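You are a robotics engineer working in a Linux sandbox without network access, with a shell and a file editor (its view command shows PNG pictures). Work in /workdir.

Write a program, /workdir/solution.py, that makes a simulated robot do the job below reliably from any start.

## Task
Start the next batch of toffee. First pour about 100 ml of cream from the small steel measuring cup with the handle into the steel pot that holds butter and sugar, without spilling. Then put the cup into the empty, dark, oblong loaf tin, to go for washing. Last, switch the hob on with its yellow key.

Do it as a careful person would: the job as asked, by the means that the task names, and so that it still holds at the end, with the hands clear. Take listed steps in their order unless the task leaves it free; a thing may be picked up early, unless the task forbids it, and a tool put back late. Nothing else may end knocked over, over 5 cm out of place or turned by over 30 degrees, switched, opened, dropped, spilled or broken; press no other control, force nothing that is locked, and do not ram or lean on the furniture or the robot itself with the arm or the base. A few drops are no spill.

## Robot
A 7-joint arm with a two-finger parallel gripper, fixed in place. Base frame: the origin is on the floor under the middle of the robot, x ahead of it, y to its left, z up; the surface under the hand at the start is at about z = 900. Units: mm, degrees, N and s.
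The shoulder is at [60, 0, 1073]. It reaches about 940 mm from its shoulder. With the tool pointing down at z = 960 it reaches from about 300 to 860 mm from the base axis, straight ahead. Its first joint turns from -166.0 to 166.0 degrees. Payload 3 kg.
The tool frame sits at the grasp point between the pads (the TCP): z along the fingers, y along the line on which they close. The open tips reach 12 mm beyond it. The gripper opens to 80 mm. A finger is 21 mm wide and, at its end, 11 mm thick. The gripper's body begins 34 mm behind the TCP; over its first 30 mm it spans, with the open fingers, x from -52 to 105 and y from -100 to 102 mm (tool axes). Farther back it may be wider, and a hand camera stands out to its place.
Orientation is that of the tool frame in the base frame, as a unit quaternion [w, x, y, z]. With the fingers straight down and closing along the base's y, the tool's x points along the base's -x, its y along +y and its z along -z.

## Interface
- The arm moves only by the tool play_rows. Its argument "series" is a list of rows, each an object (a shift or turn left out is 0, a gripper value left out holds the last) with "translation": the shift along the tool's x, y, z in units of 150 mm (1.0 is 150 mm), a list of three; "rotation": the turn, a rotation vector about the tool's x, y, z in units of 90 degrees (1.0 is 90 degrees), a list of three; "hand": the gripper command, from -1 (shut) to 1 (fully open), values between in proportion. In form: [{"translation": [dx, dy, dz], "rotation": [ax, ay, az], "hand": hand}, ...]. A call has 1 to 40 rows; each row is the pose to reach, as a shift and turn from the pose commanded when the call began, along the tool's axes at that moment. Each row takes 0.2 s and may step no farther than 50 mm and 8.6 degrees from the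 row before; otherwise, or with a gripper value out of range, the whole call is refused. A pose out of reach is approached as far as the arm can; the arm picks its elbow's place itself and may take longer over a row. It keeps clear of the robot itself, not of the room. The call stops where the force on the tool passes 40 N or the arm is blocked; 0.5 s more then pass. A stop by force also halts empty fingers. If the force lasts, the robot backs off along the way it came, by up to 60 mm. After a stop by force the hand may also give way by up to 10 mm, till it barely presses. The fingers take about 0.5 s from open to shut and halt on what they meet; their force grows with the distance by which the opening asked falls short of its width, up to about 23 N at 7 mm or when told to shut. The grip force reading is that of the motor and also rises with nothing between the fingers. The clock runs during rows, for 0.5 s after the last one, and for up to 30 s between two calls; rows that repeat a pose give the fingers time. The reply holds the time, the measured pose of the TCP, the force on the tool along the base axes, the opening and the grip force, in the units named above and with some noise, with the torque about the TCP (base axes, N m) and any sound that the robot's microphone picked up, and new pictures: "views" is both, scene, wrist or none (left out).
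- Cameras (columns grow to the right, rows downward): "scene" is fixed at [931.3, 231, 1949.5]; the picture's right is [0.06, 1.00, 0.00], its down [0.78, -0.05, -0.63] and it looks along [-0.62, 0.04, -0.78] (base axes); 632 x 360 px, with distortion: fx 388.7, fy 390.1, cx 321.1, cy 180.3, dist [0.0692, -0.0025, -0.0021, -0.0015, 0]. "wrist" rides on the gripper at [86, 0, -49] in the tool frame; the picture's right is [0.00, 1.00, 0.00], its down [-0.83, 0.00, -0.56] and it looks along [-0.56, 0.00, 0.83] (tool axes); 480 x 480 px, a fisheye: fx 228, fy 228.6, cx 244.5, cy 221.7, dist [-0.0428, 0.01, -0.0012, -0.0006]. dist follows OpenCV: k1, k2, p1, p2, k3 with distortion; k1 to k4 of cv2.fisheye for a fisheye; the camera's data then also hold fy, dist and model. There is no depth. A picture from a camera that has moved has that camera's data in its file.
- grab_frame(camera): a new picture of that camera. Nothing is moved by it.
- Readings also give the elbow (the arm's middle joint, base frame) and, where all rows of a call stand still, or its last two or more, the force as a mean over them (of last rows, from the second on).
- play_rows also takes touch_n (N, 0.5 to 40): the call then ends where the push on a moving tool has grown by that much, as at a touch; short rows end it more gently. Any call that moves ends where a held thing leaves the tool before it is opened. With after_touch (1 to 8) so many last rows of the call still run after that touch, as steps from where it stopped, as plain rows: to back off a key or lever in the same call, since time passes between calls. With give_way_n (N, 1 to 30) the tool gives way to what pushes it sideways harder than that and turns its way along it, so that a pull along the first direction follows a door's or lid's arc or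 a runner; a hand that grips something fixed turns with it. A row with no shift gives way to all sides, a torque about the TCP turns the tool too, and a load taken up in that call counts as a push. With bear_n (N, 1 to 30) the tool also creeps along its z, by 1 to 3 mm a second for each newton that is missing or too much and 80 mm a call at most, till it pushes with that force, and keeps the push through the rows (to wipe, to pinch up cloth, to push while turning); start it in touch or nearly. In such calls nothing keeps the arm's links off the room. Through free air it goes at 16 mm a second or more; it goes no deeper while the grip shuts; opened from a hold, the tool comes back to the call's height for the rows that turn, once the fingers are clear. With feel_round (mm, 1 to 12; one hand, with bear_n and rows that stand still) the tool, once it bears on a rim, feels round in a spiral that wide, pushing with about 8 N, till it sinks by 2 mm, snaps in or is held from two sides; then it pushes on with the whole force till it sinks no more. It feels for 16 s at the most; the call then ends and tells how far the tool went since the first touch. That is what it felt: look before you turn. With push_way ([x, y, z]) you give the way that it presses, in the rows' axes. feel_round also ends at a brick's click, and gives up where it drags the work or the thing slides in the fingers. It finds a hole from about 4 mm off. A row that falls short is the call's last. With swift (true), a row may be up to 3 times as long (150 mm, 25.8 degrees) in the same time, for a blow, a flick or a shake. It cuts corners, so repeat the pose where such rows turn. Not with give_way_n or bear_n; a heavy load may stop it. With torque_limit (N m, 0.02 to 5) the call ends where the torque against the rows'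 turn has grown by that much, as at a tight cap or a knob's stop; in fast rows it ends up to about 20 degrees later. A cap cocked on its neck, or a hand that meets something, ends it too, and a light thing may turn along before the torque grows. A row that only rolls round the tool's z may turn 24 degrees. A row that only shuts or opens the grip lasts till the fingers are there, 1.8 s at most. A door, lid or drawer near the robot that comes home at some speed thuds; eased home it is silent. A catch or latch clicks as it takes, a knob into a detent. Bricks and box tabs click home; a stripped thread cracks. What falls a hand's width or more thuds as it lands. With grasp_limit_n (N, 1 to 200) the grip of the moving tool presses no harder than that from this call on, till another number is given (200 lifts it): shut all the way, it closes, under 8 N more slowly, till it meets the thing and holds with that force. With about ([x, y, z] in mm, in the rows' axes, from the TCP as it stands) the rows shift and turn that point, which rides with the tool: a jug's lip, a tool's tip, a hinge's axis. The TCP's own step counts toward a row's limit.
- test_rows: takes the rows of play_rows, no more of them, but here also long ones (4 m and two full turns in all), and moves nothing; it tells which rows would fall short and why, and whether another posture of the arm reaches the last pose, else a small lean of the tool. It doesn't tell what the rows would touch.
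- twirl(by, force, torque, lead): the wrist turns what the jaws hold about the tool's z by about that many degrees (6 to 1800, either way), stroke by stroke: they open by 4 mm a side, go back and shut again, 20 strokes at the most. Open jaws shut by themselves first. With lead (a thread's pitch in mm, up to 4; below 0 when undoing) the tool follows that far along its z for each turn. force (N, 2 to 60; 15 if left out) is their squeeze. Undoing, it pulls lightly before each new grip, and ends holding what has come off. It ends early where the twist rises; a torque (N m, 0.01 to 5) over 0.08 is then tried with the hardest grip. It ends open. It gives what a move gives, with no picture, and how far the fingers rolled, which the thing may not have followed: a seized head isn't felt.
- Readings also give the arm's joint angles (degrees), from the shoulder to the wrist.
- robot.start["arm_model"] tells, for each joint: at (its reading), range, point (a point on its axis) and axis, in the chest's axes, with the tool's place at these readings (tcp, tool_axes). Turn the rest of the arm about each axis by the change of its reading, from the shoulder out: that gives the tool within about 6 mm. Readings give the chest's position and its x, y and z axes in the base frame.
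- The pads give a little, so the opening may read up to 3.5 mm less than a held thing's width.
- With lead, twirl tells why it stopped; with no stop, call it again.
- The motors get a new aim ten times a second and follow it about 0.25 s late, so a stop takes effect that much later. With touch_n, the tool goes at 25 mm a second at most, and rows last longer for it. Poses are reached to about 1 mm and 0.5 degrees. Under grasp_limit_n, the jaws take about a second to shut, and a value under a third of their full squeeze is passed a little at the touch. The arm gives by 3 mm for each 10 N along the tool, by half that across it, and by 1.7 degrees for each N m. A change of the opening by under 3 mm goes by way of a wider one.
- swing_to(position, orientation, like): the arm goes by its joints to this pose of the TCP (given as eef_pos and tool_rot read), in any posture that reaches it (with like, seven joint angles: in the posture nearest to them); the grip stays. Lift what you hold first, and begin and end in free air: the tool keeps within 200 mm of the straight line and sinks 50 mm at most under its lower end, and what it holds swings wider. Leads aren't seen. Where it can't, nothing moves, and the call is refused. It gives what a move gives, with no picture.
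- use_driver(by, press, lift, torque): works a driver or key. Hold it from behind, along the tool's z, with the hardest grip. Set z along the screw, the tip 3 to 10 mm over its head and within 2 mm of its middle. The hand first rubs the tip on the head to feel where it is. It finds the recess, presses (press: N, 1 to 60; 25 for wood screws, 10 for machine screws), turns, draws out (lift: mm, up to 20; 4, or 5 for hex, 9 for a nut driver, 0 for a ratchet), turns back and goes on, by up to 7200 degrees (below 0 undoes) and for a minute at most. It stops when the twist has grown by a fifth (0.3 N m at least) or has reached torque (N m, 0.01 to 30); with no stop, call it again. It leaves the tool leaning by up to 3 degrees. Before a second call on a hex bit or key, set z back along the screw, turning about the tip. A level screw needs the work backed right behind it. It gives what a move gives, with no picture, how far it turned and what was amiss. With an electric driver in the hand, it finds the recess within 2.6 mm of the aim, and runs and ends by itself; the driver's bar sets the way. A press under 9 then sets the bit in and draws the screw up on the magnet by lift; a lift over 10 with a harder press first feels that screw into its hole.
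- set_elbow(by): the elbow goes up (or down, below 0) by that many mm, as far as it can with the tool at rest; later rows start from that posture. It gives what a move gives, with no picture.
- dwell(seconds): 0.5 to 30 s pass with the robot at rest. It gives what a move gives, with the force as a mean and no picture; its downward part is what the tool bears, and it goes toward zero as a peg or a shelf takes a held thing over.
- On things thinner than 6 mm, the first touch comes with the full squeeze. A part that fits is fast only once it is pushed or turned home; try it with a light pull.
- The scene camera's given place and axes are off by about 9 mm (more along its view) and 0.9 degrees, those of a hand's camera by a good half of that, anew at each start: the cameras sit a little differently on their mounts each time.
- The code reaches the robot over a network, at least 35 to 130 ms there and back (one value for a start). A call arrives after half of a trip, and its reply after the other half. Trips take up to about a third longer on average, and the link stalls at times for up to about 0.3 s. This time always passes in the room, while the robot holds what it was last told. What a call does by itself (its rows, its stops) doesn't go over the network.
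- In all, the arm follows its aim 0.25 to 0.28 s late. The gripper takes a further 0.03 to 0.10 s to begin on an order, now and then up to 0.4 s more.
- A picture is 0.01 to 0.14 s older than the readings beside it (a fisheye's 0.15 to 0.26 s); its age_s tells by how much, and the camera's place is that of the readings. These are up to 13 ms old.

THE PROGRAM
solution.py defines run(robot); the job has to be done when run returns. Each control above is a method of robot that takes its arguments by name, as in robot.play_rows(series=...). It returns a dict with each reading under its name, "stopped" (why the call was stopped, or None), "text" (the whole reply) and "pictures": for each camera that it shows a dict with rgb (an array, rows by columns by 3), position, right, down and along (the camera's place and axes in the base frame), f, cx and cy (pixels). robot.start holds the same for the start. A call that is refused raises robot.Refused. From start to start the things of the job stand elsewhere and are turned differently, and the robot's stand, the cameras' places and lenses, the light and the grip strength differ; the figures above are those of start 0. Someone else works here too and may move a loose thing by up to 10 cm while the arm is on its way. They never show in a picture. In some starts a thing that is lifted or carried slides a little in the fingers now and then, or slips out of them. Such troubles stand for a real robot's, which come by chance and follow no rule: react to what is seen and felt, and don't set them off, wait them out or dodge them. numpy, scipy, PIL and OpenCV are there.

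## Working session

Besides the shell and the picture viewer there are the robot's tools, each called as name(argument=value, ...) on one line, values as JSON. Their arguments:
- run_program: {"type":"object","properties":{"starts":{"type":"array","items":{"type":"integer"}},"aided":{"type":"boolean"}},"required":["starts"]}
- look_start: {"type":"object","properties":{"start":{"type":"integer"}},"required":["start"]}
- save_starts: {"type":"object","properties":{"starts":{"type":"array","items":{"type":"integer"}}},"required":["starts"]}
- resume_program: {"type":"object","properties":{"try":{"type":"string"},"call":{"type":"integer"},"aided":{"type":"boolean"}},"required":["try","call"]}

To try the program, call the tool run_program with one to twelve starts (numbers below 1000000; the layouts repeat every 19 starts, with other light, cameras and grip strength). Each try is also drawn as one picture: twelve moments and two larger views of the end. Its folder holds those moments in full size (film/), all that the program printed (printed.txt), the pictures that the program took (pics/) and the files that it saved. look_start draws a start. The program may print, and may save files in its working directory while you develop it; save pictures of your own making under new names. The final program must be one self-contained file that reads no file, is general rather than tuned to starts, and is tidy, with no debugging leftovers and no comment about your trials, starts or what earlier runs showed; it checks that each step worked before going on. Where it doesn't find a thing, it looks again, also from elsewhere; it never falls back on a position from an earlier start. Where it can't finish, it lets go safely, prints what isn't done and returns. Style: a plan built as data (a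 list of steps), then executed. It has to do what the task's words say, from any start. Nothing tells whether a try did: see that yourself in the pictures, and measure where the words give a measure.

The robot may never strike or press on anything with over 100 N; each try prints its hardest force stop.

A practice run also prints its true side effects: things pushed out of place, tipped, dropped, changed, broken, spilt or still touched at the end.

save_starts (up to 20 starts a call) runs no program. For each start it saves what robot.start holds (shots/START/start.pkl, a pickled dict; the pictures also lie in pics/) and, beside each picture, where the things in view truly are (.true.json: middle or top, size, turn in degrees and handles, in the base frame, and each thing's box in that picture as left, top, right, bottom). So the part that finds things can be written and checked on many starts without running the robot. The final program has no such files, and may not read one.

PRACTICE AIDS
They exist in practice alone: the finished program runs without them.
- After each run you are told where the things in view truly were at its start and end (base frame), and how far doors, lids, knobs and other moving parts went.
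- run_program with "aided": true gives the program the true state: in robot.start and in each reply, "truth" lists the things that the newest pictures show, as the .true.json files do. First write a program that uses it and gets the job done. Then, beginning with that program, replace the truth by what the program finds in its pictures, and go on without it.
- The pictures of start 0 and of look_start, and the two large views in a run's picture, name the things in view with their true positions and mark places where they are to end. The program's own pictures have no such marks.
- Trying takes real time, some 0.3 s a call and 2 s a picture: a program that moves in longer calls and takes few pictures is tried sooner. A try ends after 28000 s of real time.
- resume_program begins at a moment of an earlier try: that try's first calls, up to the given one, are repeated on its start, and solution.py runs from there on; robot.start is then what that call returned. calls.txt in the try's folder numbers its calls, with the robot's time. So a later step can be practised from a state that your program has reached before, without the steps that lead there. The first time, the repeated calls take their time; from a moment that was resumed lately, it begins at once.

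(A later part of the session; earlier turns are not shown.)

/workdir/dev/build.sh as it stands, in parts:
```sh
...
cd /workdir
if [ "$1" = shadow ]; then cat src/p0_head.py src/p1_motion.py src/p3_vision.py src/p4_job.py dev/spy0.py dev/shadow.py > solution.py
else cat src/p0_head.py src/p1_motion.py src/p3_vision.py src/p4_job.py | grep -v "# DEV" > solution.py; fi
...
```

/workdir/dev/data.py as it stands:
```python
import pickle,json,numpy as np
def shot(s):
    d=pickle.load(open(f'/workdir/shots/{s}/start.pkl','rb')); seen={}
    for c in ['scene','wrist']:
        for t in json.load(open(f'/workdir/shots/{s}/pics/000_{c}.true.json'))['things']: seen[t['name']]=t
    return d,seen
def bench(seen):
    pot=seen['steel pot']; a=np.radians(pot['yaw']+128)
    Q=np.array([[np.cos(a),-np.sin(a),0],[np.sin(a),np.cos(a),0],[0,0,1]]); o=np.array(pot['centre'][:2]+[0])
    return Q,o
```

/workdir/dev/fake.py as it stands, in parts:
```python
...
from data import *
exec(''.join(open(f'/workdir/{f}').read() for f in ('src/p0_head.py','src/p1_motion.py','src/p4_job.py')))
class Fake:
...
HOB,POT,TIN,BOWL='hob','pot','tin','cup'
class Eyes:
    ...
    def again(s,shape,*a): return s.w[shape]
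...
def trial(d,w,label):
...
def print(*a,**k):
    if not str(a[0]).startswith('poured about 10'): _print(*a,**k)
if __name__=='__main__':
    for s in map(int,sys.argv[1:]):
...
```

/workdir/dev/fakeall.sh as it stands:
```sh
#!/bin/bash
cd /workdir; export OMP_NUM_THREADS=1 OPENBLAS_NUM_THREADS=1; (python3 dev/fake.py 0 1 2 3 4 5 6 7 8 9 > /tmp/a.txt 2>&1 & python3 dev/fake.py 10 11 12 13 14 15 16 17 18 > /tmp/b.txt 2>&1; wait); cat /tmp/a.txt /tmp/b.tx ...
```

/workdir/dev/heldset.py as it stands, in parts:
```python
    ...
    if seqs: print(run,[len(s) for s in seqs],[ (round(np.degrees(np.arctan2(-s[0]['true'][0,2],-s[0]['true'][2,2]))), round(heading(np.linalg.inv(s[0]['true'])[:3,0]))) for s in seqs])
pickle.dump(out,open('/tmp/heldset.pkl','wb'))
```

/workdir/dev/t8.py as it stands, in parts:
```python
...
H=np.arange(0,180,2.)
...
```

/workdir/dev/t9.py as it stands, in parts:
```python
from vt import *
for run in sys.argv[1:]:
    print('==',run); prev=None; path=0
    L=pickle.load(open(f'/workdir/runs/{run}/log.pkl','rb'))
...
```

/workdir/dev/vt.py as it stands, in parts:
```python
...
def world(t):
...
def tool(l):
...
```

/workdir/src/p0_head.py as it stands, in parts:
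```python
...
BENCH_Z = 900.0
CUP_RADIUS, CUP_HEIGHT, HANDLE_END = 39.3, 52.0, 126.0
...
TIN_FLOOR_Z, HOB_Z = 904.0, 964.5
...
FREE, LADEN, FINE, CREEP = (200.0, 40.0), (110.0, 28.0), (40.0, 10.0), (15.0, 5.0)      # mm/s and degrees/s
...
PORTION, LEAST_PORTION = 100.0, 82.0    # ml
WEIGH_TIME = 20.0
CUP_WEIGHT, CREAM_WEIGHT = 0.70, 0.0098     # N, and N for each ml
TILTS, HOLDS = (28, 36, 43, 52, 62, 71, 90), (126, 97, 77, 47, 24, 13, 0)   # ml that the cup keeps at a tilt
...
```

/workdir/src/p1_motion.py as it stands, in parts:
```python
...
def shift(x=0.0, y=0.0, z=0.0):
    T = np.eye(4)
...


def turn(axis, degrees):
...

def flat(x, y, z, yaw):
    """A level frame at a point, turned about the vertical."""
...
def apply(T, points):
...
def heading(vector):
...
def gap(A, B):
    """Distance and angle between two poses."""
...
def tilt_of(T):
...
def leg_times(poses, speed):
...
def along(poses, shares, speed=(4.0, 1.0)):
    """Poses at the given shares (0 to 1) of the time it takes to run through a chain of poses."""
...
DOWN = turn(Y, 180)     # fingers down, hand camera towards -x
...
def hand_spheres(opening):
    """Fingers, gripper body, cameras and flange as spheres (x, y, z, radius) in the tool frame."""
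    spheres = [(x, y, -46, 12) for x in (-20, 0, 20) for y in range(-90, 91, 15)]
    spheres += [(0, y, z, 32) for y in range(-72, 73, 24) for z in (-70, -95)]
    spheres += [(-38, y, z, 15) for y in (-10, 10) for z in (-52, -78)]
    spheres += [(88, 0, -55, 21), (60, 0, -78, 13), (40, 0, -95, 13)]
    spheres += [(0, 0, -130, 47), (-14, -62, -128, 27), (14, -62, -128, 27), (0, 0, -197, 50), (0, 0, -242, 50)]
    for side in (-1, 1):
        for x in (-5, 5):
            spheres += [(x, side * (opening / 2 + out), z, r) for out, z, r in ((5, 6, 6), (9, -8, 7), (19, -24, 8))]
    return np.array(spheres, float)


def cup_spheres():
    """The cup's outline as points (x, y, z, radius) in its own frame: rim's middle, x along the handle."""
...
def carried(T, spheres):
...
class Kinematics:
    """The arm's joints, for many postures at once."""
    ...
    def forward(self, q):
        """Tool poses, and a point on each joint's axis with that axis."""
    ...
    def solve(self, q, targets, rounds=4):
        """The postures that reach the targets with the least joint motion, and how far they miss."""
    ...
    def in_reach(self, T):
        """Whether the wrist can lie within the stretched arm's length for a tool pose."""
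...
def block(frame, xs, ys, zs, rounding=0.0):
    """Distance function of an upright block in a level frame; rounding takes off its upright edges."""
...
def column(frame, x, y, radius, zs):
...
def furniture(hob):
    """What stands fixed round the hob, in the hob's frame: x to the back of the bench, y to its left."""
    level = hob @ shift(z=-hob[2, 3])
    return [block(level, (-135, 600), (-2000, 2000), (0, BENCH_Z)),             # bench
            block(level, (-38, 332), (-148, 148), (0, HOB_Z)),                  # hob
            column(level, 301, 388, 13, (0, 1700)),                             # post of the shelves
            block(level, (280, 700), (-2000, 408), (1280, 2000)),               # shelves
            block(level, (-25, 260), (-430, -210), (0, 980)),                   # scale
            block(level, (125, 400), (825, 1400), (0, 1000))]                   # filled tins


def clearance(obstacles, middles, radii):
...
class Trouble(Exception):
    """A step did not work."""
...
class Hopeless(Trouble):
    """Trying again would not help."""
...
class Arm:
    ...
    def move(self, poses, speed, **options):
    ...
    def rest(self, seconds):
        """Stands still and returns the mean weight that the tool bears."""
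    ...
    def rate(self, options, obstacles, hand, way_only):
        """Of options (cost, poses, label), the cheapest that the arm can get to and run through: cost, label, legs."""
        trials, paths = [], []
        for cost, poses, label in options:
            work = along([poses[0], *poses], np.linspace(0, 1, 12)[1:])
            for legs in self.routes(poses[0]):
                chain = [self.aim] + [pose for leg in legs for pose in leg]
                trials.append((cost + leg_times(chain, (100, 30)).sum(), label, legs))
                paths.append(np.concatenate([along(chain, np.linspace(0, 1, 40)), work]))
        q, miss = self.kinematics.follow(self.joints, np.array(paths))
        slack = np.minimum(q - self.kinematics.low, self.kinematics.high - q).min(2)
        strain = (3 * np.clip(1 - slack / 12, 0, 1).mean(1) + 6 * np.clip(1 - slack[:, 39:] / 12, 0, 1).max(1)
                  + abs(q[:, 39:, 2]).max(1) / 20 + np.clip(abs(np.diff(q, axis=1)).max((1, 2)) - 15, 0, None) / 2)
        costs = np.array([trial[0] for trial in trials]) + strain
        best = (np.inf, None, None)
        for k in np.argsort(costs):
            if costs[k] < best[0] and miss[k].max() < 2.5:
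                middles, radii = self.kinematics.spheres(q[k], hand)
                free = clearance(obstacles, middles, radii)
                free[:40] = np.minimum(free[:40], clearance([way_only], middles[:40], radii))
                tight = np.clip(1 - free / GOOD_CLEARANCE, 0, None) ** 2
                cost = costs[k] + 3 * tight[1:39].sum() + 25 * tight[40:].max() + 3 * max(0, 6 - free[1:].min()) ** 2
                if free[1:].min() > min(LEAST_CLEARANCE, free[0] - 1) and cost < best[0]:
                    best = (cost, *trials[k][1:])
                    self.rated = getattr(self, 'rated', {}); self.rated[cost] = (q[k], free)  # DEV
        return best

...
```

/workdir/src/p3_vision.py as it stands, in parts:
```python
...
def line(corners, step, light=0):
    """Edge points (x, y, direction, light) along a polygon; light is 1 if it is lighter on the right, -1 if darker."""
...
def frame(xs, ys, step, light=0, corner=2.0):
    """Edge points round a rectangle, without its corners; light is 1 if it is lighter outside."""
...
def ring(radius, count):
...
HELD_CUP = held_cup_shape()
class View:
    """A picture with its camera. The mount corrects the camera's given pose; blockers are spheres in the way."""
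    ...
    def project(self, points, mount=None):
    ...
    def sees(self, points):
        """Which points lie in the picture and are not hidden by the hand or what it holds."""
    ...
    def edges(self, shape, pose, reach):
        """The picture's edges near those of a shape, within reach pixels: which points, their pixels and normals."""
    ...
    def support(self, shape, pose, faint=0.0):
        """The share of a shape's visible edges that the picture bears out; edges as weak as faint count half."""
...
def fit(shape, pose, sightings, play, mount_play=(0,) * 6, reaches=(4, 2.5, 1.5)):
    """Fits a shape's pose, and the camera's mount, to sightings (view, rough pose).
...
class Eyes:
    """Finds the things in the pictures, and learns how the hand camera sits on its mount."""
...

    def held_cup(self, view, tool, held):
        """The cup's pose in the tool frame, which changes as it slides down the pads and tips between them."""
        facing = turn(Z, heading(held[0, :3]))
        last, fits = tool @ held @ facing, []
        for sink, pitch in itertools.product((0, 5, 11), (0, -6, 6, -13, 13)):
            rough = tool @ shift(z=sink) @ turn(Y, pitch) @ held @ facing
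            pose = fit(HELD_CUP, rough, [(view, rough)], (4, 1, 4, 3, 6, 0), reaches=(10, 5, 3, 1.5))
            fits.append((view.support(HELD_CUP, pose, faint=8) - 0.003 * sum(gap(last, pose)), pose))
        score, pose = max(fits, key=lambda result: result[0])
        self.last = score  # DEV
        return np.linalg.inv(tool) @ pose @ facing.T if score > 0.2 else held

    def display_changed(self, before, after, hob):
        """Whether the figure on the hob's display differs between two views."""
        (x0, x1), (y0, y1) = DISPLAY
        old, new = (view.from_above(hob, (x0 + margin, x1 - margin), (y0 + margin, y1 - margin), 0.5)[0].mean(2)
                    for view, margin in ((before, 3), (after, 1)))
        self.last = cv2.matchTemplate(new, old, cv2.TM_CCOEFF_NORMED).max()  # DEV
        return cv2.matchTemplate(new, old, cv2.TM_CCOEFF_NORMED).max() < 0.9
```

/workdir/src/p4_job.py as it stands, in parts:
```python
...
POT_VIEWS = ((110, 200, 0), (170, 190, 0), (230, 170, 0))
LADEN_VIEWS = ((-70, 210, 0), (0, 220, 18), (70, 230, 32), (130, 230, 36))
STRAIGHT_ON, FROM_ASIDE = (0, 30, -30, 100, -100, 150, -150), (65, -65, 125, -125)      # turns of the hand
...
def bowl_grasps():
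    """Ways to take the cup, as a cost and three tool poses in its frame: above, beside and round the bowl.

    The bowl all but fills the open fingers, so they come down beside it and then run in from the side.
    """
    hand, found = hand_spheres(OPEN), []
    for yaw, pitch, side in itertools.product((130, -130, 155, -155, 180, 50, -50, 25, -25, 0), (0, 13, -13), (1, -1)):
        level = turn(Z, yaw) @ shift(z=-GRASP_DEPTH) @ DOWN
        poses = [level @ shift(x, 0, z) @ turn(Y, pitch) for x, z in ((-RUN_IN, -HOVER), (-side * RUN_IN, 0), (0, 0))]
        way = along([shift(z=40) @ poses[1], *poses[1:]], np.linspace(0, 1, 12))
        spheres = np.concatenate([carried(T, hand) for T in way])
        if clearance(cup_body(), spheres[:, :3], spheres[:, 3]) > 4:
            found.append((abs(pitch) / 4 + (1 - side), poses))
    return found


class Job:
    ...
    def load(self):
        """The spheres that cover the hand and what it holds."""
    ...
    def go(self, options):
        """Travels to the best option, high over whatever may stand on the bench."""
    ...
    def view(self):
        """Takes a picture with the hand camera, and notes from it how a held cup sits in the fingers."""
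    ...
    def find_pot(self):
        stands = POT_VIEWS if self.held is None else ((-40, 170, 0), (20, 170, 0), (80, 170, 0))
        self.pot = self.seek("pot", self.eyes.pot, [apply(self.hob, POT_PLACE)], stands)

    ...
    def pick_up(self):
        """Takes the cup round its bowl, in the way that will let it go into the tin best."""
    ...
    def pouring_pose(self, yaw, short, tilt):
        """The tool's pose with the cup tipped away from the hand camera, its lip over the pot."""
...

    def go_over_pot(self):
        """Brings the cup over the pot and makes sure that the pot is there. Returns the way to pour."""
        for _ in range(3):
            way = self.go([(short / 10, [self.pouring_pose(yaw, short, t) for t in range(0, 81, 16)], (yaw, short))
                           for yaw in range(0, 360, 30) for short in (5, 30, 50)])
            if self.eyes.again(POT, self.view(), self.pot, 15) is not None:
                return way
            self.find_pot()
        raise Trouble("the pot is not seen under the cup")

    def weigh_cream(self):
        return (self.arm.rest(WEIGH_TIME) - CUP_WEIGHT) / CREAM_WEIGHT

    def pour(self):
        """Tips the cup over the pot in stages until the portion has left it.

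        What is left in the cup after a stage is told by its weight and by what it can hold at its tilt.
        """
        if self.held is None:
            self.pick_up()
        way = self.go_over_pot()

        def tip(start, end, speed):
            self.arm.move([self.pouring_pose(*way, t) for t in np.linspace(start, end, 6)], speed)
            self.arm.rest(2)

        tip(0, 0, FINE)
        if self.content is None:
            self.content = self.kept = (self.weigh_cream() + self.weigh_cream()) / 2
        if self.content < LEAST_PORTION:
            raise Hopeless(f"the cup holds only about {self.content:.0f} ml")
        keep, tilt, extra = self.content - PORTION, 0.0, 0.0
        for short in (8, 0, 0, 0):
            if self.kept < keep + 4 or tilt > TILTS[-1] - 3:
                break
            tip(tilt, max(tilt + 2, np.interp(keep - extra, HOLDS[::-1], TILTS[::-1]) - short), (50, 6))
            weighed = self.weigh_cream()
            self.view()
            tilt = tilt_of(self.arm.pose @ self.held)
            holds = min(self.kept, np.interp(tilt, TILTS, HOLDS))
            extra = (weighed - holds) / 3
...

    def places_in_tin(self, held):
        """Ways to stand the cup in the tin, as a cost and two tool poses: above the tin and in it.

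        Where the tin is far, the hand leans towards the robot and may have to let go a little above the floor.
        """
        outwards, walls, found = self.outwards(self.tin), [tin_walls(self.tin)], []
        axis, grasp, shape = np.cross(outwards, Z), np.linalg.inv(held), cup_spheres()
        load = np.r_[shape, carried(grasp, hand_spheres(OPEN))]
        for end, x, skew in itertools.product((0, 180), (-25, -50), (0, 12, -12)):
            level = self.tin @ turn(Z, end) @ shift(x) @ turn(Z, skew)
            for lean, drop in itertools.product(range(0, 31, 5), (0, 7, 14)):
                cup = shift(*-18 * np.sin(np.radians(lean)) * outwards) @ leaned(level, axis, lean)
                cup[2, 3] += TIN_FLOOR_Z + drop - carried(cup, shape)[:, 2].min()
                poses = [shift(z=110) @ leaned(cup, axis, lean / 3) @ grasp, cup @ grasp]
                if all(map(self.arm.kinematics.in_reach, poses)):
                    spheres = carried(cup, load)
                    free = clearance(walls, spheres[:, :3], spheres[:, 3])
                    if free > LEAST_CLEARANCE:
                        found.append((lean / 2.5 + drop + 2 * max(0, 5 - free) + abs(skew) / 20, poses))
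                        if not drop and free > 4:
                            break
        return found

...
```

```bash
cd /workdir && cat > dev/t22.py <<'EOF'
from vt import *
from multiprocessing import Pool
S=pickle.load(open('/tmp/heldset.pkl','rb'))
pitch=lambda H: np.degrees(np.arctan2(-H[0,2],-H[2,2]))
def nominal(H):
    G=np.linalg.inv(H); p=min((0,13,-13),key=lambda a:abs(a-pitch(H)))
    best=None
    for yaw in (130,-130,155,-155,180,50,-50,25,-25,0):
        for pp in (0,13,-13):
            N=np.linalg.inv(turn(Z,yaw)@shift(z=-16)@DOWN@turn(Y,pp)); g=gap(N,H)[1]
            if best is None or g<best[0]: best=(g,N)
    return best[1]
def support2(view,shape,pose,faint):
    good,found,_,strength=view.edges(shape,pose,1.5)
    pts=apply(pose,shape.points); px=view.project(pts)
    close=np.linalg.norm(found-px[good],axis=1)<1
    w=np.ones(len(px))
    # far half of the rim counts only where it stands apart from the near half
    near=px[np.r_[-18:19]%72]; 
    dense=view.project(apply(pose,np.c_[ring(39.2,720)[np.r_[-150:151],:2],np.zeros(301)]))
    far=np.arange(19,54); w[far]=np.clip(np.linalg.norm(px[far,None]-dense,axis=2).min(1)/4-0.25,0,1)
    return ((strength/(strength+faint))*w[good])[close].sum()/max(view.sees(pts).sum(),0.4*len(good))
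def old(view,tool,held,first,nom): return Eyes(None).held_cup(view,tool,held)
def make(dedup,firstfix,sinks,prior,back):
    def est(view,tool,held,first,nom):
        facing=turn(Z,heading(held[0,:3])); last=tool@held@facing; fits=[]
        if first and firstfix:
            for x in (0,-4,4,-8,8):
                rough=last@shift(x); pose=fit(HELD_CUP,rough,[(view,rough)],(3,1,.7,1.5,.7,0),reaches=(5,3,1.5))
                fits.append(((support2 if dedup else View.support)(view,HELD_CUP,pose,8)-prior*sum(gap(last,pose)),pose))
        else:
          for base in ([held,nom] if back and max(gap(held,nom))>3 else [held]):
            for sink,p in itertools.product(sinks,(0,-6,6,-13,13)):
                rough=tool@shift(z=sink)@turn(Y,p)@base@facing
                pose=fit(HELD_CUP,rough,[(view,rough)],(4,1,4,3,6,0),reaches=(10,5,3,1.5))
                fits.append(((support2 if dedup else View.support)(view,HELD_CUP,pose,8)-prior*sum(gap(last,pose)),pose))
        score,pose=max(fits,key=lambda r:r[0])
        return np.linalg.inv(tool)@pose@facing.T if score>0.2 else held
    return est
VARS={'old':old,'dedup':make(1,0,(0,5,11),.003,0),'dedup+first':make(1,1,(0,5,11),.003,0),'dedup+first+prior':make(1,1,(0,5,11),.008,0)}
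def run(a):
    name,key=a; seq=S[key]; nom=nominal(seq[0]['true']); held=nom; res=[]
    for i,d in enumerate(seq):
        E=Eyes(None); E.mount=d['mount']; v=E.view(d['pic'],d['tool'],d['opening'])
        held=VARS[name](v,d['tool'],held,i==0,nom)
        if i==0: nom=held
        res.append((pitch(held)-pitch(d['true']),np.linalg.norm((held-d['true'])[:3,3])))
    return res
if __name__=='__main__':
    with Pool(2) as p:
        for name in sys.argv[1:] or VARS:
            R=p.map(run,[(name,k) for k in S]); A=np.concatenate(R)
            print(name,'pitch rms %.2f max %.1f  pos rms %.2f max %.1f'%(np.sqrt((A[:,0]**2).mean()),abs(A[:,0]).max(),np.sqrt((A[:,1]**2).mean()),A[:,1].max()))
            for k,r in zip(S,R):
                r=np.array(r)
                if abs(r[:,0]).max()>2.5 or r[:,1].max()>4: print('   ',k,r[:,0].round().tolist(),r[:,1].round().tolist())
EOF
cd dev && export OMP_NUM_THREADS=1 OPENBLAS_NUM_THREADS=1 && time python3 t22.py
```

```text
Still running in the background as job /tmp/bash_jobs.1000/f482761c2f3f (pid 4280).
```

```bash
cd /workdir/dev && python3 - <<'EOF'
from vt import *
L=pickle.load(open('/workdir/runs/018_start49/log.pkl','rb'))
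K=Kinematics(L[0]); print(K.low,K.high)
for k in range(62,71): print(k,L[k]['eef_pos'],L[k]['joint angles'],L[k]['stopped'],[x for x in L[k] if x not in L[62]], np.round(tool(L[k])[:3,2],2))
print(L[65].keys())
EOF
```

```text
[-164.  -99. -164.    6. -164.  -33. -209.] [164.  99. 164. 174. 164. 179. 119.]
62 [546.2, 412.4, 1186.2] [39.3, 9.1, 8.8, 93.7, -28.4, 72.9, 85.4] None [] [ 0.39 -0.22 -0.9 ]
63 [546.8, 412.5, 1202.7] [39.4, 9.3, 8.9, 91.3, -28.1, 75.0, 84.4] None ["joints allow a turn about the tool's z of"] [ 0.39 -0.22 -0.9 ]
64 [234.3, 418.6, 1208.4] [71.5, -27.9, -6.7, 130.6, 8.5, 63.6, -44.6] None ["joints allow a turn about the tool's z of"] [-0.07  0.29 -0.95]
65 [38.6, 697.6, 1208.1] [88.2, 44.7, -0.3, 30.3, 11.8, 110.7, -153.3] None ["joints allow a turn about the tool's z of"] [-0.19 -0.1  -0.98]
66 [38.9, 696.3, 1209.7] [88.1, 44.7, -0.1, 30.1, 11.6, 111.0, -153.2] None ['out of reach, approached as far as the arm can', "joints allow a turn about the tool's z of"] [-0.19 -0.1  -0.98]
67 [38.6, 693.3, 1208.9] [87.7, 45.8, 1.4, 28.1, 10.1, 112.7, -152.7] None ['out of reach, approached as far as the arm can', "joints allow a turn about the tool's z of"] [-0.18 -0.11 -0.98]
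68 [32.5, 689.4, 1208.7] [88.9, 37.0, 0.4, 43.6, 9.6, 104.8, -154.2] None ["joints allow a turn about the tool's z of"] [-0.17 -0.09 -0.98]
69 [32.6, 689.2, 1072.8] [89.7, 29.9, -0.1, 75.3, 9.8, 80.5, -157.9] None ["joints allow a turn about the tool's z of"] [-0.17 -0.09 -0.98]
70 [32.5, 689.2, 1072.8] [89.7, 29.9, -0.1, 75.3, 9.8, 80.5, -157.9] None ["joints allow a turn about the tool's z of", 'held', 'mount', 'notes'] [-0.17 -0.09 -0.98]
dict_keys(['stopped', 't', 'eef_pos', 'tool_rot', 'ft_force', 'wrist_torque', 'opening', 'gripper_force', 'joint angles', 'elbow', "joints allow a turn about the tool's z of", 'chest position', 'chest axes', 'pictures', 'call', 'kw', 'tag', 'truth'])
```

```bash
cat /tmp/bash_jobs.1000/f482761c2f3f/stdout /tmp/bash_jobs.1000/f482761c2f3f/stderr
```

```text
old pitch rms 3.07 max 15.3  pos rms 4.23 max 16.5
    013_start22.1 [-1.0, -2.0, -2.0, -1.0, -3.0, -4.0, -2.0, -1.0, 6.0, -4.0, -1.0, -2.0, -3.0] [4.0, 4.0, 3.0, 4.0, 3.0, 5.0, 5.0, 5.0, 6.0, 6.0, 5.0, 4.0, 4.0]
    017_start34.0 [1.0, -1.0, -0.0, -0.0, -1.0] [3.0, 4.0, 3.0, 3.0, 4.0]
    017_start36.0 [-1.0, 3.0, 1.0, -0.0, 0.0] [2.0, 6.0, 2.0, 2.0, 1.0]
    018_start44.0 [-1.0, -1.0, -1.0, -1.0, -3.0, -3.0, -3.0, -4.0, -4.0, -4.0, -5.0] [3.0, 2.0, 2.0, 2.0, 2.0, 2.0, 3.0, 3.0, 4.0, 3.0, 2.0]
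    018_start46.0 [4.0, 1.0, 6.0, 0.0, 1.0, 0.0, -0.0, 1.0, 1.0] [5.0, 4.0, 5.0, 3.0, 3.0, 4.0, 4.0, 4.0, 4.0]
    018_start49.0 [8.0, 8.0, 5.0, 9.0, 10.0, 15.0, 6.0, 8.0, 8.0, 7.0] [11.0, 9.0, 11.0, 10.0, 14.0, 16.0, 10.0, 12.0, 11.0, 11.0]
    018_start53.0 [0.0] [5.0]
dedup pitch rms 1.71 max 10.0  pos rms 2.60 max 6.0
    013_start22.1 [-1.0, -2.0, -2.0, -1.0, -3.0, -4.0, -2.0, -1.0, 10.0, -2.0, -1.0, -2.0, -3.0] [4.0, 4.0, 3.0, 4.0, 3.0, 5.0, 5.0, 5.0, 3.0, 4.0, 5.0, 4.0, 4.0]
    017_start34.0 [1.0, -1.0, -0.0, -0.0, -1.0] [3.0, 4.0, 3.0, 3.0, 4.0]
    017_start36.0 [-1.0, 3.0, 1.0, -0.0, 0.0] [2.0, 6.0, 2.0, 2.0, 1.0]
    018_start44.0 [-1.0, -1.0, -1.0, -1.0, -3.0, -3.0, -3.0, -4.0, -4.0, -4.0, -5.0] [3.0, 2.0, 2.0, 2.0, 2.0, 2.0, 3.0, 3.0, 4.0, 3.0, 2.0]
    018_start46.0 [-3.0, 0.0, 0.0, -0.0, 1.0, 0.0, -0.0, 1.0, 1.0] [5.0, 4.0, 5.0, 3.0, 3.0, 4.0, 4.0, 4.0, 4.0]
    018_start53.0 [0.0] [5.0]
dedup+first pitch rms 2.15 max 10.1  pos rms 2.95 max 10.5
    013_start22.1 [-0.0, -2.0, -2.0, -1.0, -3.0, -4.0, -2.0, -1.0, 10.0, -2.0, -1.0, -2.0, -3.0] [4.0, 4.0, 3.0, 4.0, 3.0, 5.0, 5.0, 5.0, 4.0, 4.0, 5.0, 4.0, 4.0]
    017_start34.0 [-0.0, -2.0, 0.0, -0.0, -1.0] [4.0, 4.0, 3.0, 3.0, 4.0]
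    017_start36.0 [-0.0, 3.0, -0.0, -0.0, 0.0] [2.0, 6.0, 2.0, 2.0, 1.0]
    018_start44.0 [-2.0, -1.0, -0.0, -1.0, -3.0, -3.0, -3.0, -4.0, -4.0, -4.0, -5.0] [2.0, 2.0, 2.0, 2.0, 2.0, 2.0, 3.0, 3.0, 4.0, 3.0, 2.0]
    018_start46.0 [-1.0, 1.0, 0.0, 0.0, 1.0, 0.0, -1.0, 1.0, 1.0] [5.0, 4.0, 4.0, 3.0, 3.0, 4.0, 4.0, 4.0, 4.0]
    018_start49.0 [2.0, 10.0, 5.0, 9.0, -2.0, 1.0, -1.0, -0.0, 0.0, -0.0] [4.0, 6.0, 11.0, 10.0, 1.0, 1.0, 2.0, 2.0, 2.0, 3.0]
    018_start53.0 [0.0] [5.0]
dedup+first+prior pitch rms 1.70 max 10.0  pos rms 2.63 max 6.0
    013_start22.1 [-0.0, -2.0, -2.0, -1.0, -3.0, -4.0, -2.0, -1.0, 10.0, -2.0, -1.0, -2.0, -3.0] [4.0, 4.0, 3.0, 4.0, 3.0, 5.0, 5.0, 5.0, 4.0, 4.0, 5.0, 4.0, 4.0]
    017_start34.0 [-0.0, -1.0, -0.0, -0.0, -1.0] [4.0, 4.0, 3.0, 3.0, 4.0]
    017_start36.0 [-0.0, 3.0, 1.0, -0.0, 0.0] [2.0, 6.0, 2.0, 2.0, 1.0]
    018_start44.0 [-2.0, -1.0, -0.0, -1.0, -3.0, -3.0, -3.0, -4.0, -4.0, -4.0, -5.0] [2.0, 2.0, 2.0, 2.0, 2.0, 2.0, 3.0, 3.0, 4.0, 3.0, 2.0]
    018_start46.0 [-1.0, 1.0, 0.0, 0.0, 1.0, 0.0, -1.0, 1.0, 1.0] [5.0, 4.0, 4.0, 3.0, 3.0, 4.0, 4.0, 4.0, 4.0]
    018_start49.0 [2.0, 3.0, -0.0, -0.0, 0.0, 1.0, -1.0, -0.0, 0.0, -0.0] [4.0, 4.0, 1.0, 2.0, 1.0, 1.0, 2.0, 2.0, 2.0, 3.0]
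    018_start53.0 [0.0] [5.0]

real	17m54.933s
user	31m49.127s
sys	0m1.216s
```

```bash
cd /workdir/dev && python3 - <<'EOF'
from vt import *
def reach(K,T):
    towards = K.shoulder - apply(T, (0, 0, -207)); axial = towards @ T[:3, 2]
    return np.hypot(np.linalg.norm(towards - axial * T[:3, 2]) - 88, axial)
L=pickle.load(open('/workdir/runs/018_start49/log.pkl','rb'))
K=Kinematics(L[0])
for k in range(63,71):
    T=tool(L[k]); q=np.array([L[k]['joint angles']]); F=K.forward(q)[0][0]
    q2,m=K.solve(q,T[None],10)
    print(k,round(reach(K,T),1),q[0],np.round(gap(F,T),1),q2.round(),m.round(1),L[k].get('out of reach, approached as far as the arm can'))
# all runs: elbow angle against reach
A=[]
for p in sorted(glob.glob('/workdir/runs/01[378]*/log.pkl')):
    L=pickle.load(open(p,'rb')); K=Kinematics(L[0])
    for l in L:
        if 'eef_pos' in l and l['joint angles'][3]<44: A.append((p.split('/')[-2],l['tag'],round(reach(K,tool(l)),1),l['joint angles'][3],l['joint angles'][4],'out of reach, approached as far as the arm can' in l))
for a in sorted(set(A),key=lambda a:a[3])[:30]: print(a)
EOF
```

```text
63 605.2 [ 39.4   9.3   8.9  91.3 -28.1  75.   84.4] [1.7 0.2] [[ 39.   9.   9.  91. -28.  75.  84.]] [0.] None
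64 446.0 [ 71.5 -27.9  -6.7 130.6   8.5  63.6 -44.6] [0.5 0.1] [[ 72. -28.  -7. 131.   9.  64. -45.]] [0.] None
65 718.9 [  88.2   44.7   -0.3   30.3   11.8  110.7 -153.3] [0.9 0.1] [[  84.   41.   10.   38.    5.  107. -152.]] [2.] None
66 718.3 [ 8.810e+01  4.470e+01 -1.000e-01  3.010e+01  1.160e+01  1.110e+02
 -1.532e+02] [0.7 0.1] [[  84.   41.    8.   38.    6.  107. -152.]] [1.6] row 2 (row 2: the arm is stretched; short by 4.0 mm and 0.0 degrees)
67 719.0 [  87.7   45.8    1.4   28.1   10.1  112.7 -152.7] [0.6 0.1] [[  84.   41.   10.   38.    4.  108. -152.]] [2.1] row 4 (row 4: the arm is stretched; short by 3.0 mm and 4.0 degrees)
68 711.5 [  88.9   37.     0.4   43.6    9.6  104.8 -154.2] [0.2 0. ] [[  89.   37.    0.   44.   10.  105. -154.]] [0.] None
69 655.6 [ 8.970e+01  2.990e+01 -1.000e-01  7.530e+01  9.800e+00  8.050e+01
 -1.579e+02] [0.6 0.1] [[  90.   30.   -0.   75.   10.   80. -158.]] [0.] None
70 655.6 [ 8.970e+01  2.990e+01 -1.000e-01  7.530e+01  9.800e+00  8.050e+01
 -1.579e+02] [0.5 0.1] [[  90.   30.   -0.   75.   10.   80. -158.]] [0.] None
('013_start22', 'pour', np.float64(719.0), 23.8, 25.7, False)
('013_start22', 'pour', np.float64(719.3), 25.5, 26.0, True)
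('013_start22', 'pour', np.float64(719.0), 26.3, 22.3, True)
('013_start2', 'put_in_tin', np.float64(719.1), 27.7, 2.4, True)
('018_start49', 'put_in_tin', np.float64(719.0), 28.1, 10.1, True)
('013_start22', 'pour', np.float64(718.6), 29.0, 24.5, False)
('018_start49', 'put_in_tin', np.float64(718.3), 30.1, 11.6, True)
('018_start49', 'put_in_tin', np.float64(718.9), 30.3, 11.8, False)
('013_start22', 'pour', np.float64(718.5), 30.8, 18.8, False)
('013_start22', 'pour', np.float64(718.6), 30.9, 21.4, False)
('018_start39', 'let_go', np.float64(717.2), 35.2, 12.4, False)
('018_start39', 'pour', np.float64(716.7), 35.6, 12.4, False)
('018_start39', 'let_go', np.float64(717.0), 36.0, 12.3, False)
('018_start39', 'pour', np.float64(717.3), 36.0, 13.3, False)
('018_start39', 'pour', np.float64(716.8), 36.2, 12.3, False)
('018_start39', 'pour', np.float64(716.7), 36.8, 13.2, False)
('018_start39', 'pour', np.float64(716.8), 36.8, 13.2, False)
('013_start5', 'pour', np.float64(712.0), 37.1, 82.2, False)
('018_start39', 'pour', np.float64(716.4), 37.2, 12.0, False)
('013_start5', 'pour', np.float64(711.6), 37.9, 79.8, False)
('017_start32', 'put_in_tin', np.float64(715.3), 38.2, -26.3, False)
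('013_start8', 'put_in_tin', np.float64(714.8), 39.4, -9.2, False)
('018_start44', 'pour', np.float64(713.9), 39.7, 27.1, False)
('018_start44', 'pour', np.float64(713.9), 39.7, 27.2, False)
('018_start44', 'put_in_tin', np.float64(713.5), 40.8, -16.6, False)
('018_start44', 'put_in_tin', np.float64(713.9), 40.8, -16.7, False)
('013_start5', 'put_in_tin', np.float64(713.6), 41.3, 17.0, False)
('013_start5', 'put_in_tin', np.float64(713.5), 41.3, 17.0, False)
('013_start5', 'pour', np.float64(708.4), 41.5, 74.2, False)
('013_start5', 'pour', np.float64(708.3), 41.5, 74.2, False)
```

```bash
cd /workdir && python3 - <<'EOF'
import re
p='src/p1_motion.py'; s=open(p).read()
s=s.replace("""    spheres += [(88, 0, -55, 21), (60, 0, -78, 13), (40, 0, -95, 13)]
""","""    spheres += [(88, 0, -55, 21), (60, 0, -78, 13), (40, 0, -95, 13)] + [(26, y, -70, 20) for y in range(-60, 61, 24)]
""")
s=s.replace("column(level, 301, 388, 13, (0, 1700)),","column(level, 301, 388, 20, (0, 1700)),")
s=s.replace("""                chain = [self.aim] + [pose for leg in legs for pose in leg]
                trials.append((cost + leg_times(chain, (100, 30)).sum(), label, legs))
                paths.append(np.concatenate([along(chain, np.linspace(0, 1, 40)), work]))
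        q, miss""","""                chain = [self.aim] + [pose for leg in legs for pose in leg]
                if all(gap(self.aim, T)[0] < 1 or self.kinematics.in_reach(T) for T in chain):
                    trials.append((cost + leg_times(chain, (100, 30)).sum(), label, legs))
                    paths.append(np.concatenate([along(chain, np.linspace(0, 1, 40)), work]))
        best = (np.inf, None, None)
        if not trials:
            return best
        q, miss""")
s=s.replace("""        costs = np.array([trial[0] for trial in trials]) + strain
        best = (np.inf, None, None)
""","""        costs = np.array([trial[0] for trial in trials]) + strain
""")
open(p,'w').write(s)
EOF
cd dev && python3 - <<'EOF'
from vt import *
for s in range(19):
    d,t=shot(s); W=world(t); Hi=np.linalg.inv(W['hob'])
    f=lambda T:(T[:2,3].round().tolist(),round(heading(T[:3,0])))
    sh=Kinematics(d).shoulder
    r=lambda T: round(np.linalg.norm((T[:3,3]-sh)[:2]))
    print(s,'robot',apply(Hi,(0,0,0))[:2].round().tolist(),round(heading(W['hob'][:3,0])),'sh z',sh.round().tolist(),'cup',f(Hi@W['cup']),r(W['cup']),'tin',f(Hi@W['tin']),r(W['tin']),'pot r',r(W['pot']),'start',np.round(d['eef_pos']).tolist())
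EOF
```

```text
0 robot [-487.0, 209.0] 45 sh z [60.0, -0.0, 1073.0] cup ([73.0, 245.0], 97) 524 tin ([-12.0, 612.0], -73) 621 pot r 647 start [125.0, 312.0, 1453.0]
1 robot [-587.0, 208.0] 45 sh z [60.0, 0.0, 1073.0] cup ([-80.0, 333.0], -2) 494 tin ([196.0, 610.0], -112) 864 pot r 744 start [234.0, 337.0, 1440.0]
2 robot [-487.0, 209.0] 45 sh z [60.0, -0.0, 1073.0] cup ([171.0, 353.0], -93) 643 tin ([182.0, 535.0], 15) 727 pot r 648 start [-4.0, 485.0, 1324.0]
3 robot [-537.0, 209.0] 0 sh z [60.0, 0.0, 1073.0] cup ([78.0, 349.0], 96) 572 tin ([291.0, 528.0], 172) 832 pot r 690 start [447.0, 22.0, 1351.0]
4 robot [-537.0, 209.0] 45 sh z [60.0, -0.0, 1073.0] cup ([-93.0, 383.0], -10) 456 tin ([280.0, 604.0], 73) 890 pot r 696 start [282.0, 299.0, 1446.0]
5 robot [-537.0, 209.0] 45 sh z [60.0, -0.0, 1073.0] cup ([-98.0, 202.0], -90) 398 tin ([247.0, 656.0], 66) 889 pot r 695 start [18.0, 410.0, 1430.0]
6 robot [-537.0, 158.0] 45 sh z [60.0, 0.0, 1073.0] cup ([9.0, 369.0], -92) 564 tin ([-30.0, 588.0], -94) 663 pot r 686 start [288.0, 348.0, 1358.0]
7 robot [-537.0, 259.0] 45 sh z [60.0, 0.0, 1073.0] cup ([91.0, 275.0], 111) 588 tin ([47.0, 609.0], 156) 669 pot r 710 start [377.0, 16.0, 1444.0]
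8 robot [-537.0, 258.0] 45 sh z [60.0, 0.0, 1073.0] cup ([222.0, 448.0], -75) 753 tin ([120.0, 721.0], -179) 796 pot r 709 start [305.0, 378.0, 1387.0]
9 robot [-537.0, 209.0] 0 sh z [60.0, 0.0, 1073.0] cup ([-76.0, 251.0], 49) 404 tin ([130.0, 696.0], -17) 778 pot r 690 start [270.0, 262.0, 1372.0]
10 robot [-337.0, 209.0] 0 sh z [60.0, 0.0, 1073.0] cup ([67.0, 512.0], 173) 458 tin ([289.0, 596.0], 40) 686 pot r 503 start [466.0, 159.0, 1402.0]
11 robot [-537.0, 158.0] 45 sh z [60.0, -0.0, 1073.0] cup ([213.0, 368.0], -159) 752 tin ([108.0, 595.0], 148) 770 pot r 686 start [135.0, 360.0, 1384.0]
12 robot [-437.0, 509.0] 0 sh z [60.0, 0.0, 1073.0] cup ([-105.0, 271.0], -13) 362 tin ([265.0, 670.0], -154) 662 pot r 756 start [444.0, -88.0, 1374.0]
13 robot [-537.0, 258.0] 45 sh z [60.0, 0.0, 1073.0] cup ([214.0, 307.0], -156) 714 tin ([216.0, 576.0], -1) 797 pot r 709 start [464.0, 143.0, 1410.0]
14 robot [-537.0, 258.0] 45 sh z [60.0, 0.0, 1073.0] cup ([-6.0, 228.0], 127) 488 tin ([185.0, 518.0], -179) 743 pot r 709 start [88.0, 401.0, 1405.0]
15 robot [-537.0, 259.0] 45 sh z [60.0, 0.0, 1073.0] cup ([138.0, 247.0], -16) 634 tin ([83.0, 531.0], -131) 658 pot r 710 start [79.0, 403.0, 1393.0]
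16 robot [-537.0, 158.0] 45 sh z [60.0, 0.0, 1073.0] cup ([-38.0, 317.0], -110) 499 tin ([265.0, 595.0], -36) 898 pot r 686 start [406.0, 153.0, 1388.0]
17 robot [-587.0, 158.0] 45 sh z [60.0, -0.0, 1073.0] cup ([184.0, 319.0], 33) 756 tin ([-26.0, 685.0], -25) 770 pot r 735 start [360.0, 257.0, 1350.0]
18 robot [-487.0, 209.0] 45 sh z [60.0, 0.0, 1073.0] cup ([-47.0, 259.0], -5) 409 tin ([-35.0, 590.0], 2) 590 pot r 648 start [406.0, 79.0, 1422.0]
```

```bash
cd /workdir && python3 - <<'EOF'
p='src/p3_vision.py'; s=open(p).read()
a=s.index("    def held_cup(self"); b=s.index("    def display_changed")
s=s[:a]+'''    def held_cup(self, view, tool, held):
        """The cup's pose in the tool frame. Once lifted, it may slide down the pads and tip between them."""
        facing = turn(Z, heading(held[0, :3]))
        last, fits = tool @ held @ facing, []
        if last[2, 3] < BENCH_Z + CUP_HEIGHT + 8:
            guesses, play = [shift(x) for x in (0, -4, 4, -8, 8)], (3, 1, 0.7, 1.5, 0.7, 0)
        else:
            guesses = [shift(z=sink) @ turn(Y, pitch) for sink in (0, 5, 11) for pitch in (0, -6, 6, -13, 13)]
            play = (4, 1, 4, 3, 6, 0)
        for guess in guesses:
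            rough = tool @ guess @ held @ facing
            pose = fit(HELD_CUP, rough, [(view, rough)], play, reaches=(10, 5, 3, 1.5))
            # Seen edge-on, both halves of the rim would be borne out by one and the same line.
            edge_on = np.clip(1 - apply(np.linalg.inv(pose), view.given[:3, 3])[2] / 6, 0, 1)
            fits.append((view.support(HELD_CUP, pose, faint=8) - 0.15 * edge_on - 0.006 * sum(gap(last, pose)), pose))
        score, pose = max(fits, key=lambda result: result[0])
        self.last = score  # DEV
        return np.linalg.inv(tool) @ pose @ facing.T if score > 0.15 else held

'''+s[b:]
open(p,'w').write(s)
EOF
cd dev && sed -i 's/^if __name__/S={k:v for k,v in S.items() if any(x in k for x in ("22.1","start26","start36","start46","start49","start8","013_start2."))}\nif __name__/' t22.py && export OMP_NUM_THREADS=1 OPENBLAS_NUM_THREADS=1 && time python3 t22.py old; python3 t9.py 013_start22 017_start26
```

```text
old pitch rms 1.71 max 4.6  pos rms 3.32 max 6.4
    013_start22.1 [-0.0, -2.0, -2.0, -1.0, -4.0, -5.0, -5.0, -4.0, -5.0, -3.0, -1.0, -2.0, -3.0] [4.0, 4.0, 3.0, 4.0, 5.0, 5.0, 5.0, 6.0, 3.0, 6.0, 5.0, 4.0, 4.0]
    017_start36.0 [-1.0, 3.0, 1.0, -0.0, 0.0] [2.0, 6.0, 4.0, 2.0, 1.0]
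    018_start46.0 [-1.0, 1.0, 0.0, 0.0, 1.0, 0.0, -0.0, 1.0, 1.0] [5.0, 4.0, 5.0, 3.0, 3.0, 4.0, 4.0, 4.0, 4.0]
    018_start49.0 [-0.0, 3.0, -0.0, -1.0, 0.0, 1.0, -1.0, -0.0, 0.0, -0.0] [1.0, 4.0, 2.0, 3.0, 1.0, 1.0, 3.0, 2.0, 2.0, 3.0]
== 013_start22
24 67.0 z 936 path 0 o 77.7 held [ -1.2 -15.8] pitch 0.3 tilt 0 | seen [ -2.1 -15.3] -0.8
38 112.6 z 936 path 0 o 77.5 held [  1.4 -16.4] pitch 0.1 tilt 0 | seen [ -3.  -16.2] -0.1
43 132.6 z 1173 path 642 o 77.4 held [ -2.8 -13.5] pitch 6.5 tilt 6 | seen [ -5.8 -15.7] 1.9
45 142.5 z 1286 path 766 o 77.4 held [ -3.4 -13.4] pitch 6.7 tilt 5 | seen [ -8.5 -12. ] 3.8
47 153.9 z 1177 path 889 o 77.4 held [ -6.9 -12. ] pitch 13.6 tilt 9 | seen [-11.  -13.3] 10.1
49 163.9 z 1286 path 1012 o 77.4 held [ -7.7 -12.8] pitch 14.7 tilt 5 | seen [ -9.  -16.2] 10.0
51 175.7 z 1170 path 1139 o 77.4 held [ -7.1 -12.3] pitch 16.7 tilt 6 | seen [-14.   -9.1] 11.2
60 265.7 z 1231 path 1213 o 77.2 held [ -7.4 -12.7] pitch 14.1 tilt 83 | seen [-23.5  -0.1] 24.0
67 290.8 z 1180 path 1334 o 77.2 held [ -7.  -12.6] pitch 17.7 tilt 8 | seen [-17.7  -6.7] 21.9
74 339.0 z 1234 path 1410 o 77.1 held [-10.8 -12.9] pitch 15.0 tilt 74 | seen [-18.   -9.9] 12.9
78 370.4 z 1237 path 1419 o 77.1 held [-11.9 -14.2] pitch 11.0 tilt 86 | seen [-30.1   0.9] 23.0
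86 397.6 z 1179 path 1558 o 77.1 held [-13.5 -14. ] pitch 4.8 tilt 20 | seen [-25.9  -8.3] 8.9
93 447.5 z 1243 path 1645 o 77.1 held [-14.9 -14.4] pitch 7.5 tilt 79 | seen [-21.7 -13.4] 5.8
97 478.2 z 1240 path 1651 o 77.1 held [-15.4 -15.4] pitch 8.4 tilt 90 | seen [-19.9 -16.2] 6.1
== 017_start26
24 73.7 z 936 path 0 o 77.8 held [  1.6 -16.2] pitch -0.7 tilt 0 | seen [  2.1 -16.4] -0.8
29 94.3 z 1174 path 603 o 77.3 held [  6.5 -14.1] pitch -9.5 tilt 8 | seen [  7.2 -15.7] -8.2
38 181.0 z 1187 path 623 o 77.1 held [  6.5 -13.9] pitch -9.6 tilt 53 | seen [  7.3 -15.9] -8.3
42 212.4 z 1186 path 625 o 77.1 held [  6.5 -14. ] pitch -9.5 tilt 61 | seen [  6.9 -15.7] -8.3
48 241.9 z 1057 path 1444 o 77.1 held [  8.4 -13.8] pitch -15.6 tilt 19 | seen [ 10.2 -15.4] -15.3
52 256.3 z 1060 path 1733 o 77.1 held [  7.9 -13.7] pitch -14.6 tilt 18 | seen [ 10.1 -15.8] -15.2
real	1m34.462s
user	3m2.255s
sys	0m0.317s
```

```bash
cd /workdir && python3 - <<'EOF'
p='src/p4_job.py'; s=open(p).read()
s=s.replace("found.append((abs(pitch) / 4 + (1 - side), poses))","found.append((abs(pitch - 5) / 2 + (1 - side), poses))")
s=s.replace("""LADEN_VIEWS = (""","""LADEN_POT_VIEWS = ((-40, 170, 0), (20, 170, 0), (-110, 150, 0))
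LADEN_VIEWS = (""")
s=s.replace("stands = POT_VIEWS if self.held is None else ((-40, 170, 0), (20, 170, 0), (80, 170, 0))","stands = POT_VIEWS if self.held is None else LADEN_POT_VIEWS")
a=s.index("    def go_over_pot"); b=s.index("    def places_in_tin")
s=s[:a]+'''    def go_over_pot(self):
        """Brings the cup over the pot and makes sure that the pot is there. Returns the way to pour."""
        for _ in range(4):
            way = self.go([((short / 20) ** 2, [self.pouring_pose(yaw, short, t) for t in range(0, 81, 16)], (yaw, short))
                           for yaw in range(0, 360, 30) for short in (5, 30, 50, 70)])
            seen = self.eyes.again(POT, self.view(), self.pot, 150)
            if seen is None:
                self.find_pot()
            elif gap(seen, self.pot)[0] > 12:
                self.pot = seen
            else:
                return way
        raise Trouble("the pot is not seen under the cup")

    def weigh_cream(self):
        return (self.arm.rest(WEIGH_TIME) - CUP_WEIGHT) / CREAM_WEIGHT

    def pour(self):
        """Tips the cup over the pot in stages until the portion has left it.

        What is left in the cup after a stage is told by what it can hold at its tilt, and checked by its weight.
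        """
        if self.held is None:
            self.pick_up()
        way = self.go_over_pot()

        def tip(start, end, speed):
            self.arm.move([self.pouring_pose(*way, t) for t in np.linspace(start, end, 6)], speed)
            self.arm.rest(2)

        def tilt_for(ml):
            return np.interp(ml, HOLDS[::-1], TILTS[::-1])

        tip(0, 0, FINE)
        if self.content is None:
            self.content = self.kept = (self.weigh_cream() + self.weigh_cream()) / 2
        if self.content < LEAST_PORTION:
            raise Hopeless(f"the cup holds only about {self.content:.0f} ml")
        keep, tilt, lag = self.content - PORTION, 0.0, 0.0
        for short in (8, 0, 0, 0):
            if self.kept < keep + 4 or tilt > TILTS[-1] - 3:
                break
            tip(tilt, np.clip(tilt_for(keep) + lag - short, tilt + 2, TILTS[-1]), (50, 6))
            weighed = self.weigh_cream()
            self.view()
            tilt = tilt_of(self.arm.pose @ self.held)
            holds = min(self.kept, np.interp(tilt, TILTS, HOLDS))
            self.kept = weighed + np.clip((holds - weighed) * 2 / 3, -WEIGH_ERROR, WEIGH_ERROR)
            lag = tilt - tilt_for(self.kept)
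        tip(tilt, 0, (70, 15))
        print(f"poured about {self.content - self.kept:.0f} ml of the {self.content:.0f} ml in the cup")
        if self.content - self.kept < LEAST_PORTION:
            raise Trouble("too little cream has left the cup")

'''+s[b:]
open(p,'w').write(s)
p='src/p0_head.py'; s=open(p).read()
s=s.replace("WEIGH_TIME = 20.0\n","WEIGH_TIME, WEIGH_ERROR = 20.0, 7.0     # s, and the ml by which a weighing that long may be off\n")
open(p,'w').write(s)
EOF
cat > dev/mix.py <<'EOF'
"""random layouts on the fake robot"""
from fake import *
import fake
def make(seed):
    rng=np.random.default_rng(seed); s=rng.integers(19); d,t=shot(int(s)); w=world(t); sh=Kinematics(d).shoulder; H=w['hob']
    r=lambda T: np.linalg.norm((T[:3,3]-sh)[:2])
    while True:
        cup=H@flat(rng.uniform(-105,225),rng.uniform(200,515),952-HOB_Z,rng.uniform(0,360)); tin=H@flat(rng.uniform(-40,295),rng.uniform(515,725),970-HOB_Z,rng.uniform(0,360))
        if not(355<r(cup)<760 and r(tin)<900): continue
        cs=carried(cup,cup_spheres()); F=furniture(H)
        box=block(tin,(-125,125),(-65,65),(-70,0))
        post=apply(H,(301,388,-20))[None]
        if clearance([box],cs[:,:3],cs[:,3])<35 or clearance([F[1]],cs[:,:3],cs[:,3])<12 or clearance([F[2]],cs[:,:3],cs[:,3])<25 or box(post)[0]<35: continue
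        if apply(np.linalg.inv(H),apply(tin,[(x,y,0) for x in(-125,125) for y in(-65,65)]))[:,0].min()<-135: continue
        break
    w['cup'],w['tin']=cup,tin
    f=lambda T:(*(np.linalg.inv(H)@T)[:2,3].round().astype(int).tolist(),round(heading((np.linalg.inv(H)@T)[:3,0])),round(r(T)))
    return d,w,f'{seed} L{s} c{f(cup)} t{f(tin)}'.replace(', ',',')
if __name__=='__main__':
    for seed in range(int(sys.argv[1]),int(sys.argv[2])): trial(*make(seed))
EOF
time dev/fakeall.sh
```

```text
0 64/64 9/12[a129,p13] | 20/20(120, 30) | 24/6 lean5,drop0 53/160 | 103/103 23/23 27/103 t226 path1558 cpu19
1 120/203 9/24[a-50,p0] | 20/20(120, 30) | 20/7 lean10,drop0 56/77 | 76/104 23/23 28/104 t227 path1603 cpu15
2 66/66 9/10[a50,p0] | 20/20(330, 30) | 20/8 lean0,drop0 51/66 | 60/103 23/23 27/103 t229 path1473 cpu20
3 120/147 9/24[a50,p0] | 20/20(90, 30) | 6/7 lean30,drop7 42/73 | 80/103 23/23 27/103 t231 path1672 cpu19
4 120/210 9/24[a-50,p0] | 20/20(120, 30) | 26/6 lean25,drop7 44/88 | 87/104 23/23 27/104 t231 path1788 cpu14
5 120/131 9/6[a-50,p0] | 20/20(330, 30) | 19/8 lean15,drop7 62/135 | 96/104 23/23 27/104 t234 path1446 cpu15
6 120/150 9/10[a-129,p13] | 20/19(120, 30) | 31/9 lean0,drop7 57/160 | 105/105 23/23 27/105 t228 path1750 cpu20
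7 80/80 9/19[a50,p0] | 20/20(120, 30) | 24/8 lean0,drop0 51/159 | 102/103 23/23 27/103 t225 path1575 cpu18
8 77/77 8/15[a-129,p13] | 20/18(120, 30) | 19/6 lean20,drop0 60/158 | 101/103 23/23 27/103 t229 path1804 cpu18
9 120/161 9/24[a50,p0] | 20/20(270, 30) | 20/8 lean5,drop0 53/158 | 102/103 23/23 27/103 t224 path1475 cpu18
10 120/146 9/22[a50,p0] | 20/20(270, 30) | 14/8 lean0,drop0 53/83 | 29/58 23/23 26/93 t230 path1704 cpu22
11 85/85 9/8[a-155,p0] | 8/19(270, 30) | 20/7 lean0,drop14 64/158 | 102/105 23/23 27/105 t223 path1539 cpu16
12 120/198 9/24[a50,p0] | 17/19(240, 50) | 20/8 lean0,drop0 51/158 | 53/72 23/23 26/72 t227 path1502 cpu17
13 86/86 9/20[a-129,p13] | 20/20(300, 30) | 20/6 lean10,drop0 53/94 | 91/103 23/23 27/103 t219 path1380 cpu21
14 101/101 9/23[a129,p13] | 20/20(120, 30) | 31/9 lean0,drop7 57/82 | 84/103 23/23 27/103 t229 path1582 cpu17
15 52/52 9/24[a130,p0] | 20/20(120, 30) | 24/8 lean0,drop-0 51/148 | 101/103 23/23 27/103 t229 path1474 cpu16
16 120/168 9/24[a50,p0] | 20/20(120, 30) | 18/6 lean30,drop14 76/88 | 83/105 23/23 27/105 t228 path1613 cpu13
17 54/54 9/24[a-50,p0] | 5/20(300, 50) | 20/8 lean0,drop-0 51/158 | 106/106 23/23 28/106 t229 path1508 cpu18
18 120/137 9/24[a-50,p0] | 20/20(120, 30) | 24/8 lean0,drop0 51/158 | 103/103 23/23 27/103 t228 path1626 cpu17
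real	2m55.489s
user	5m31.060s
sys	0m0.550s
```

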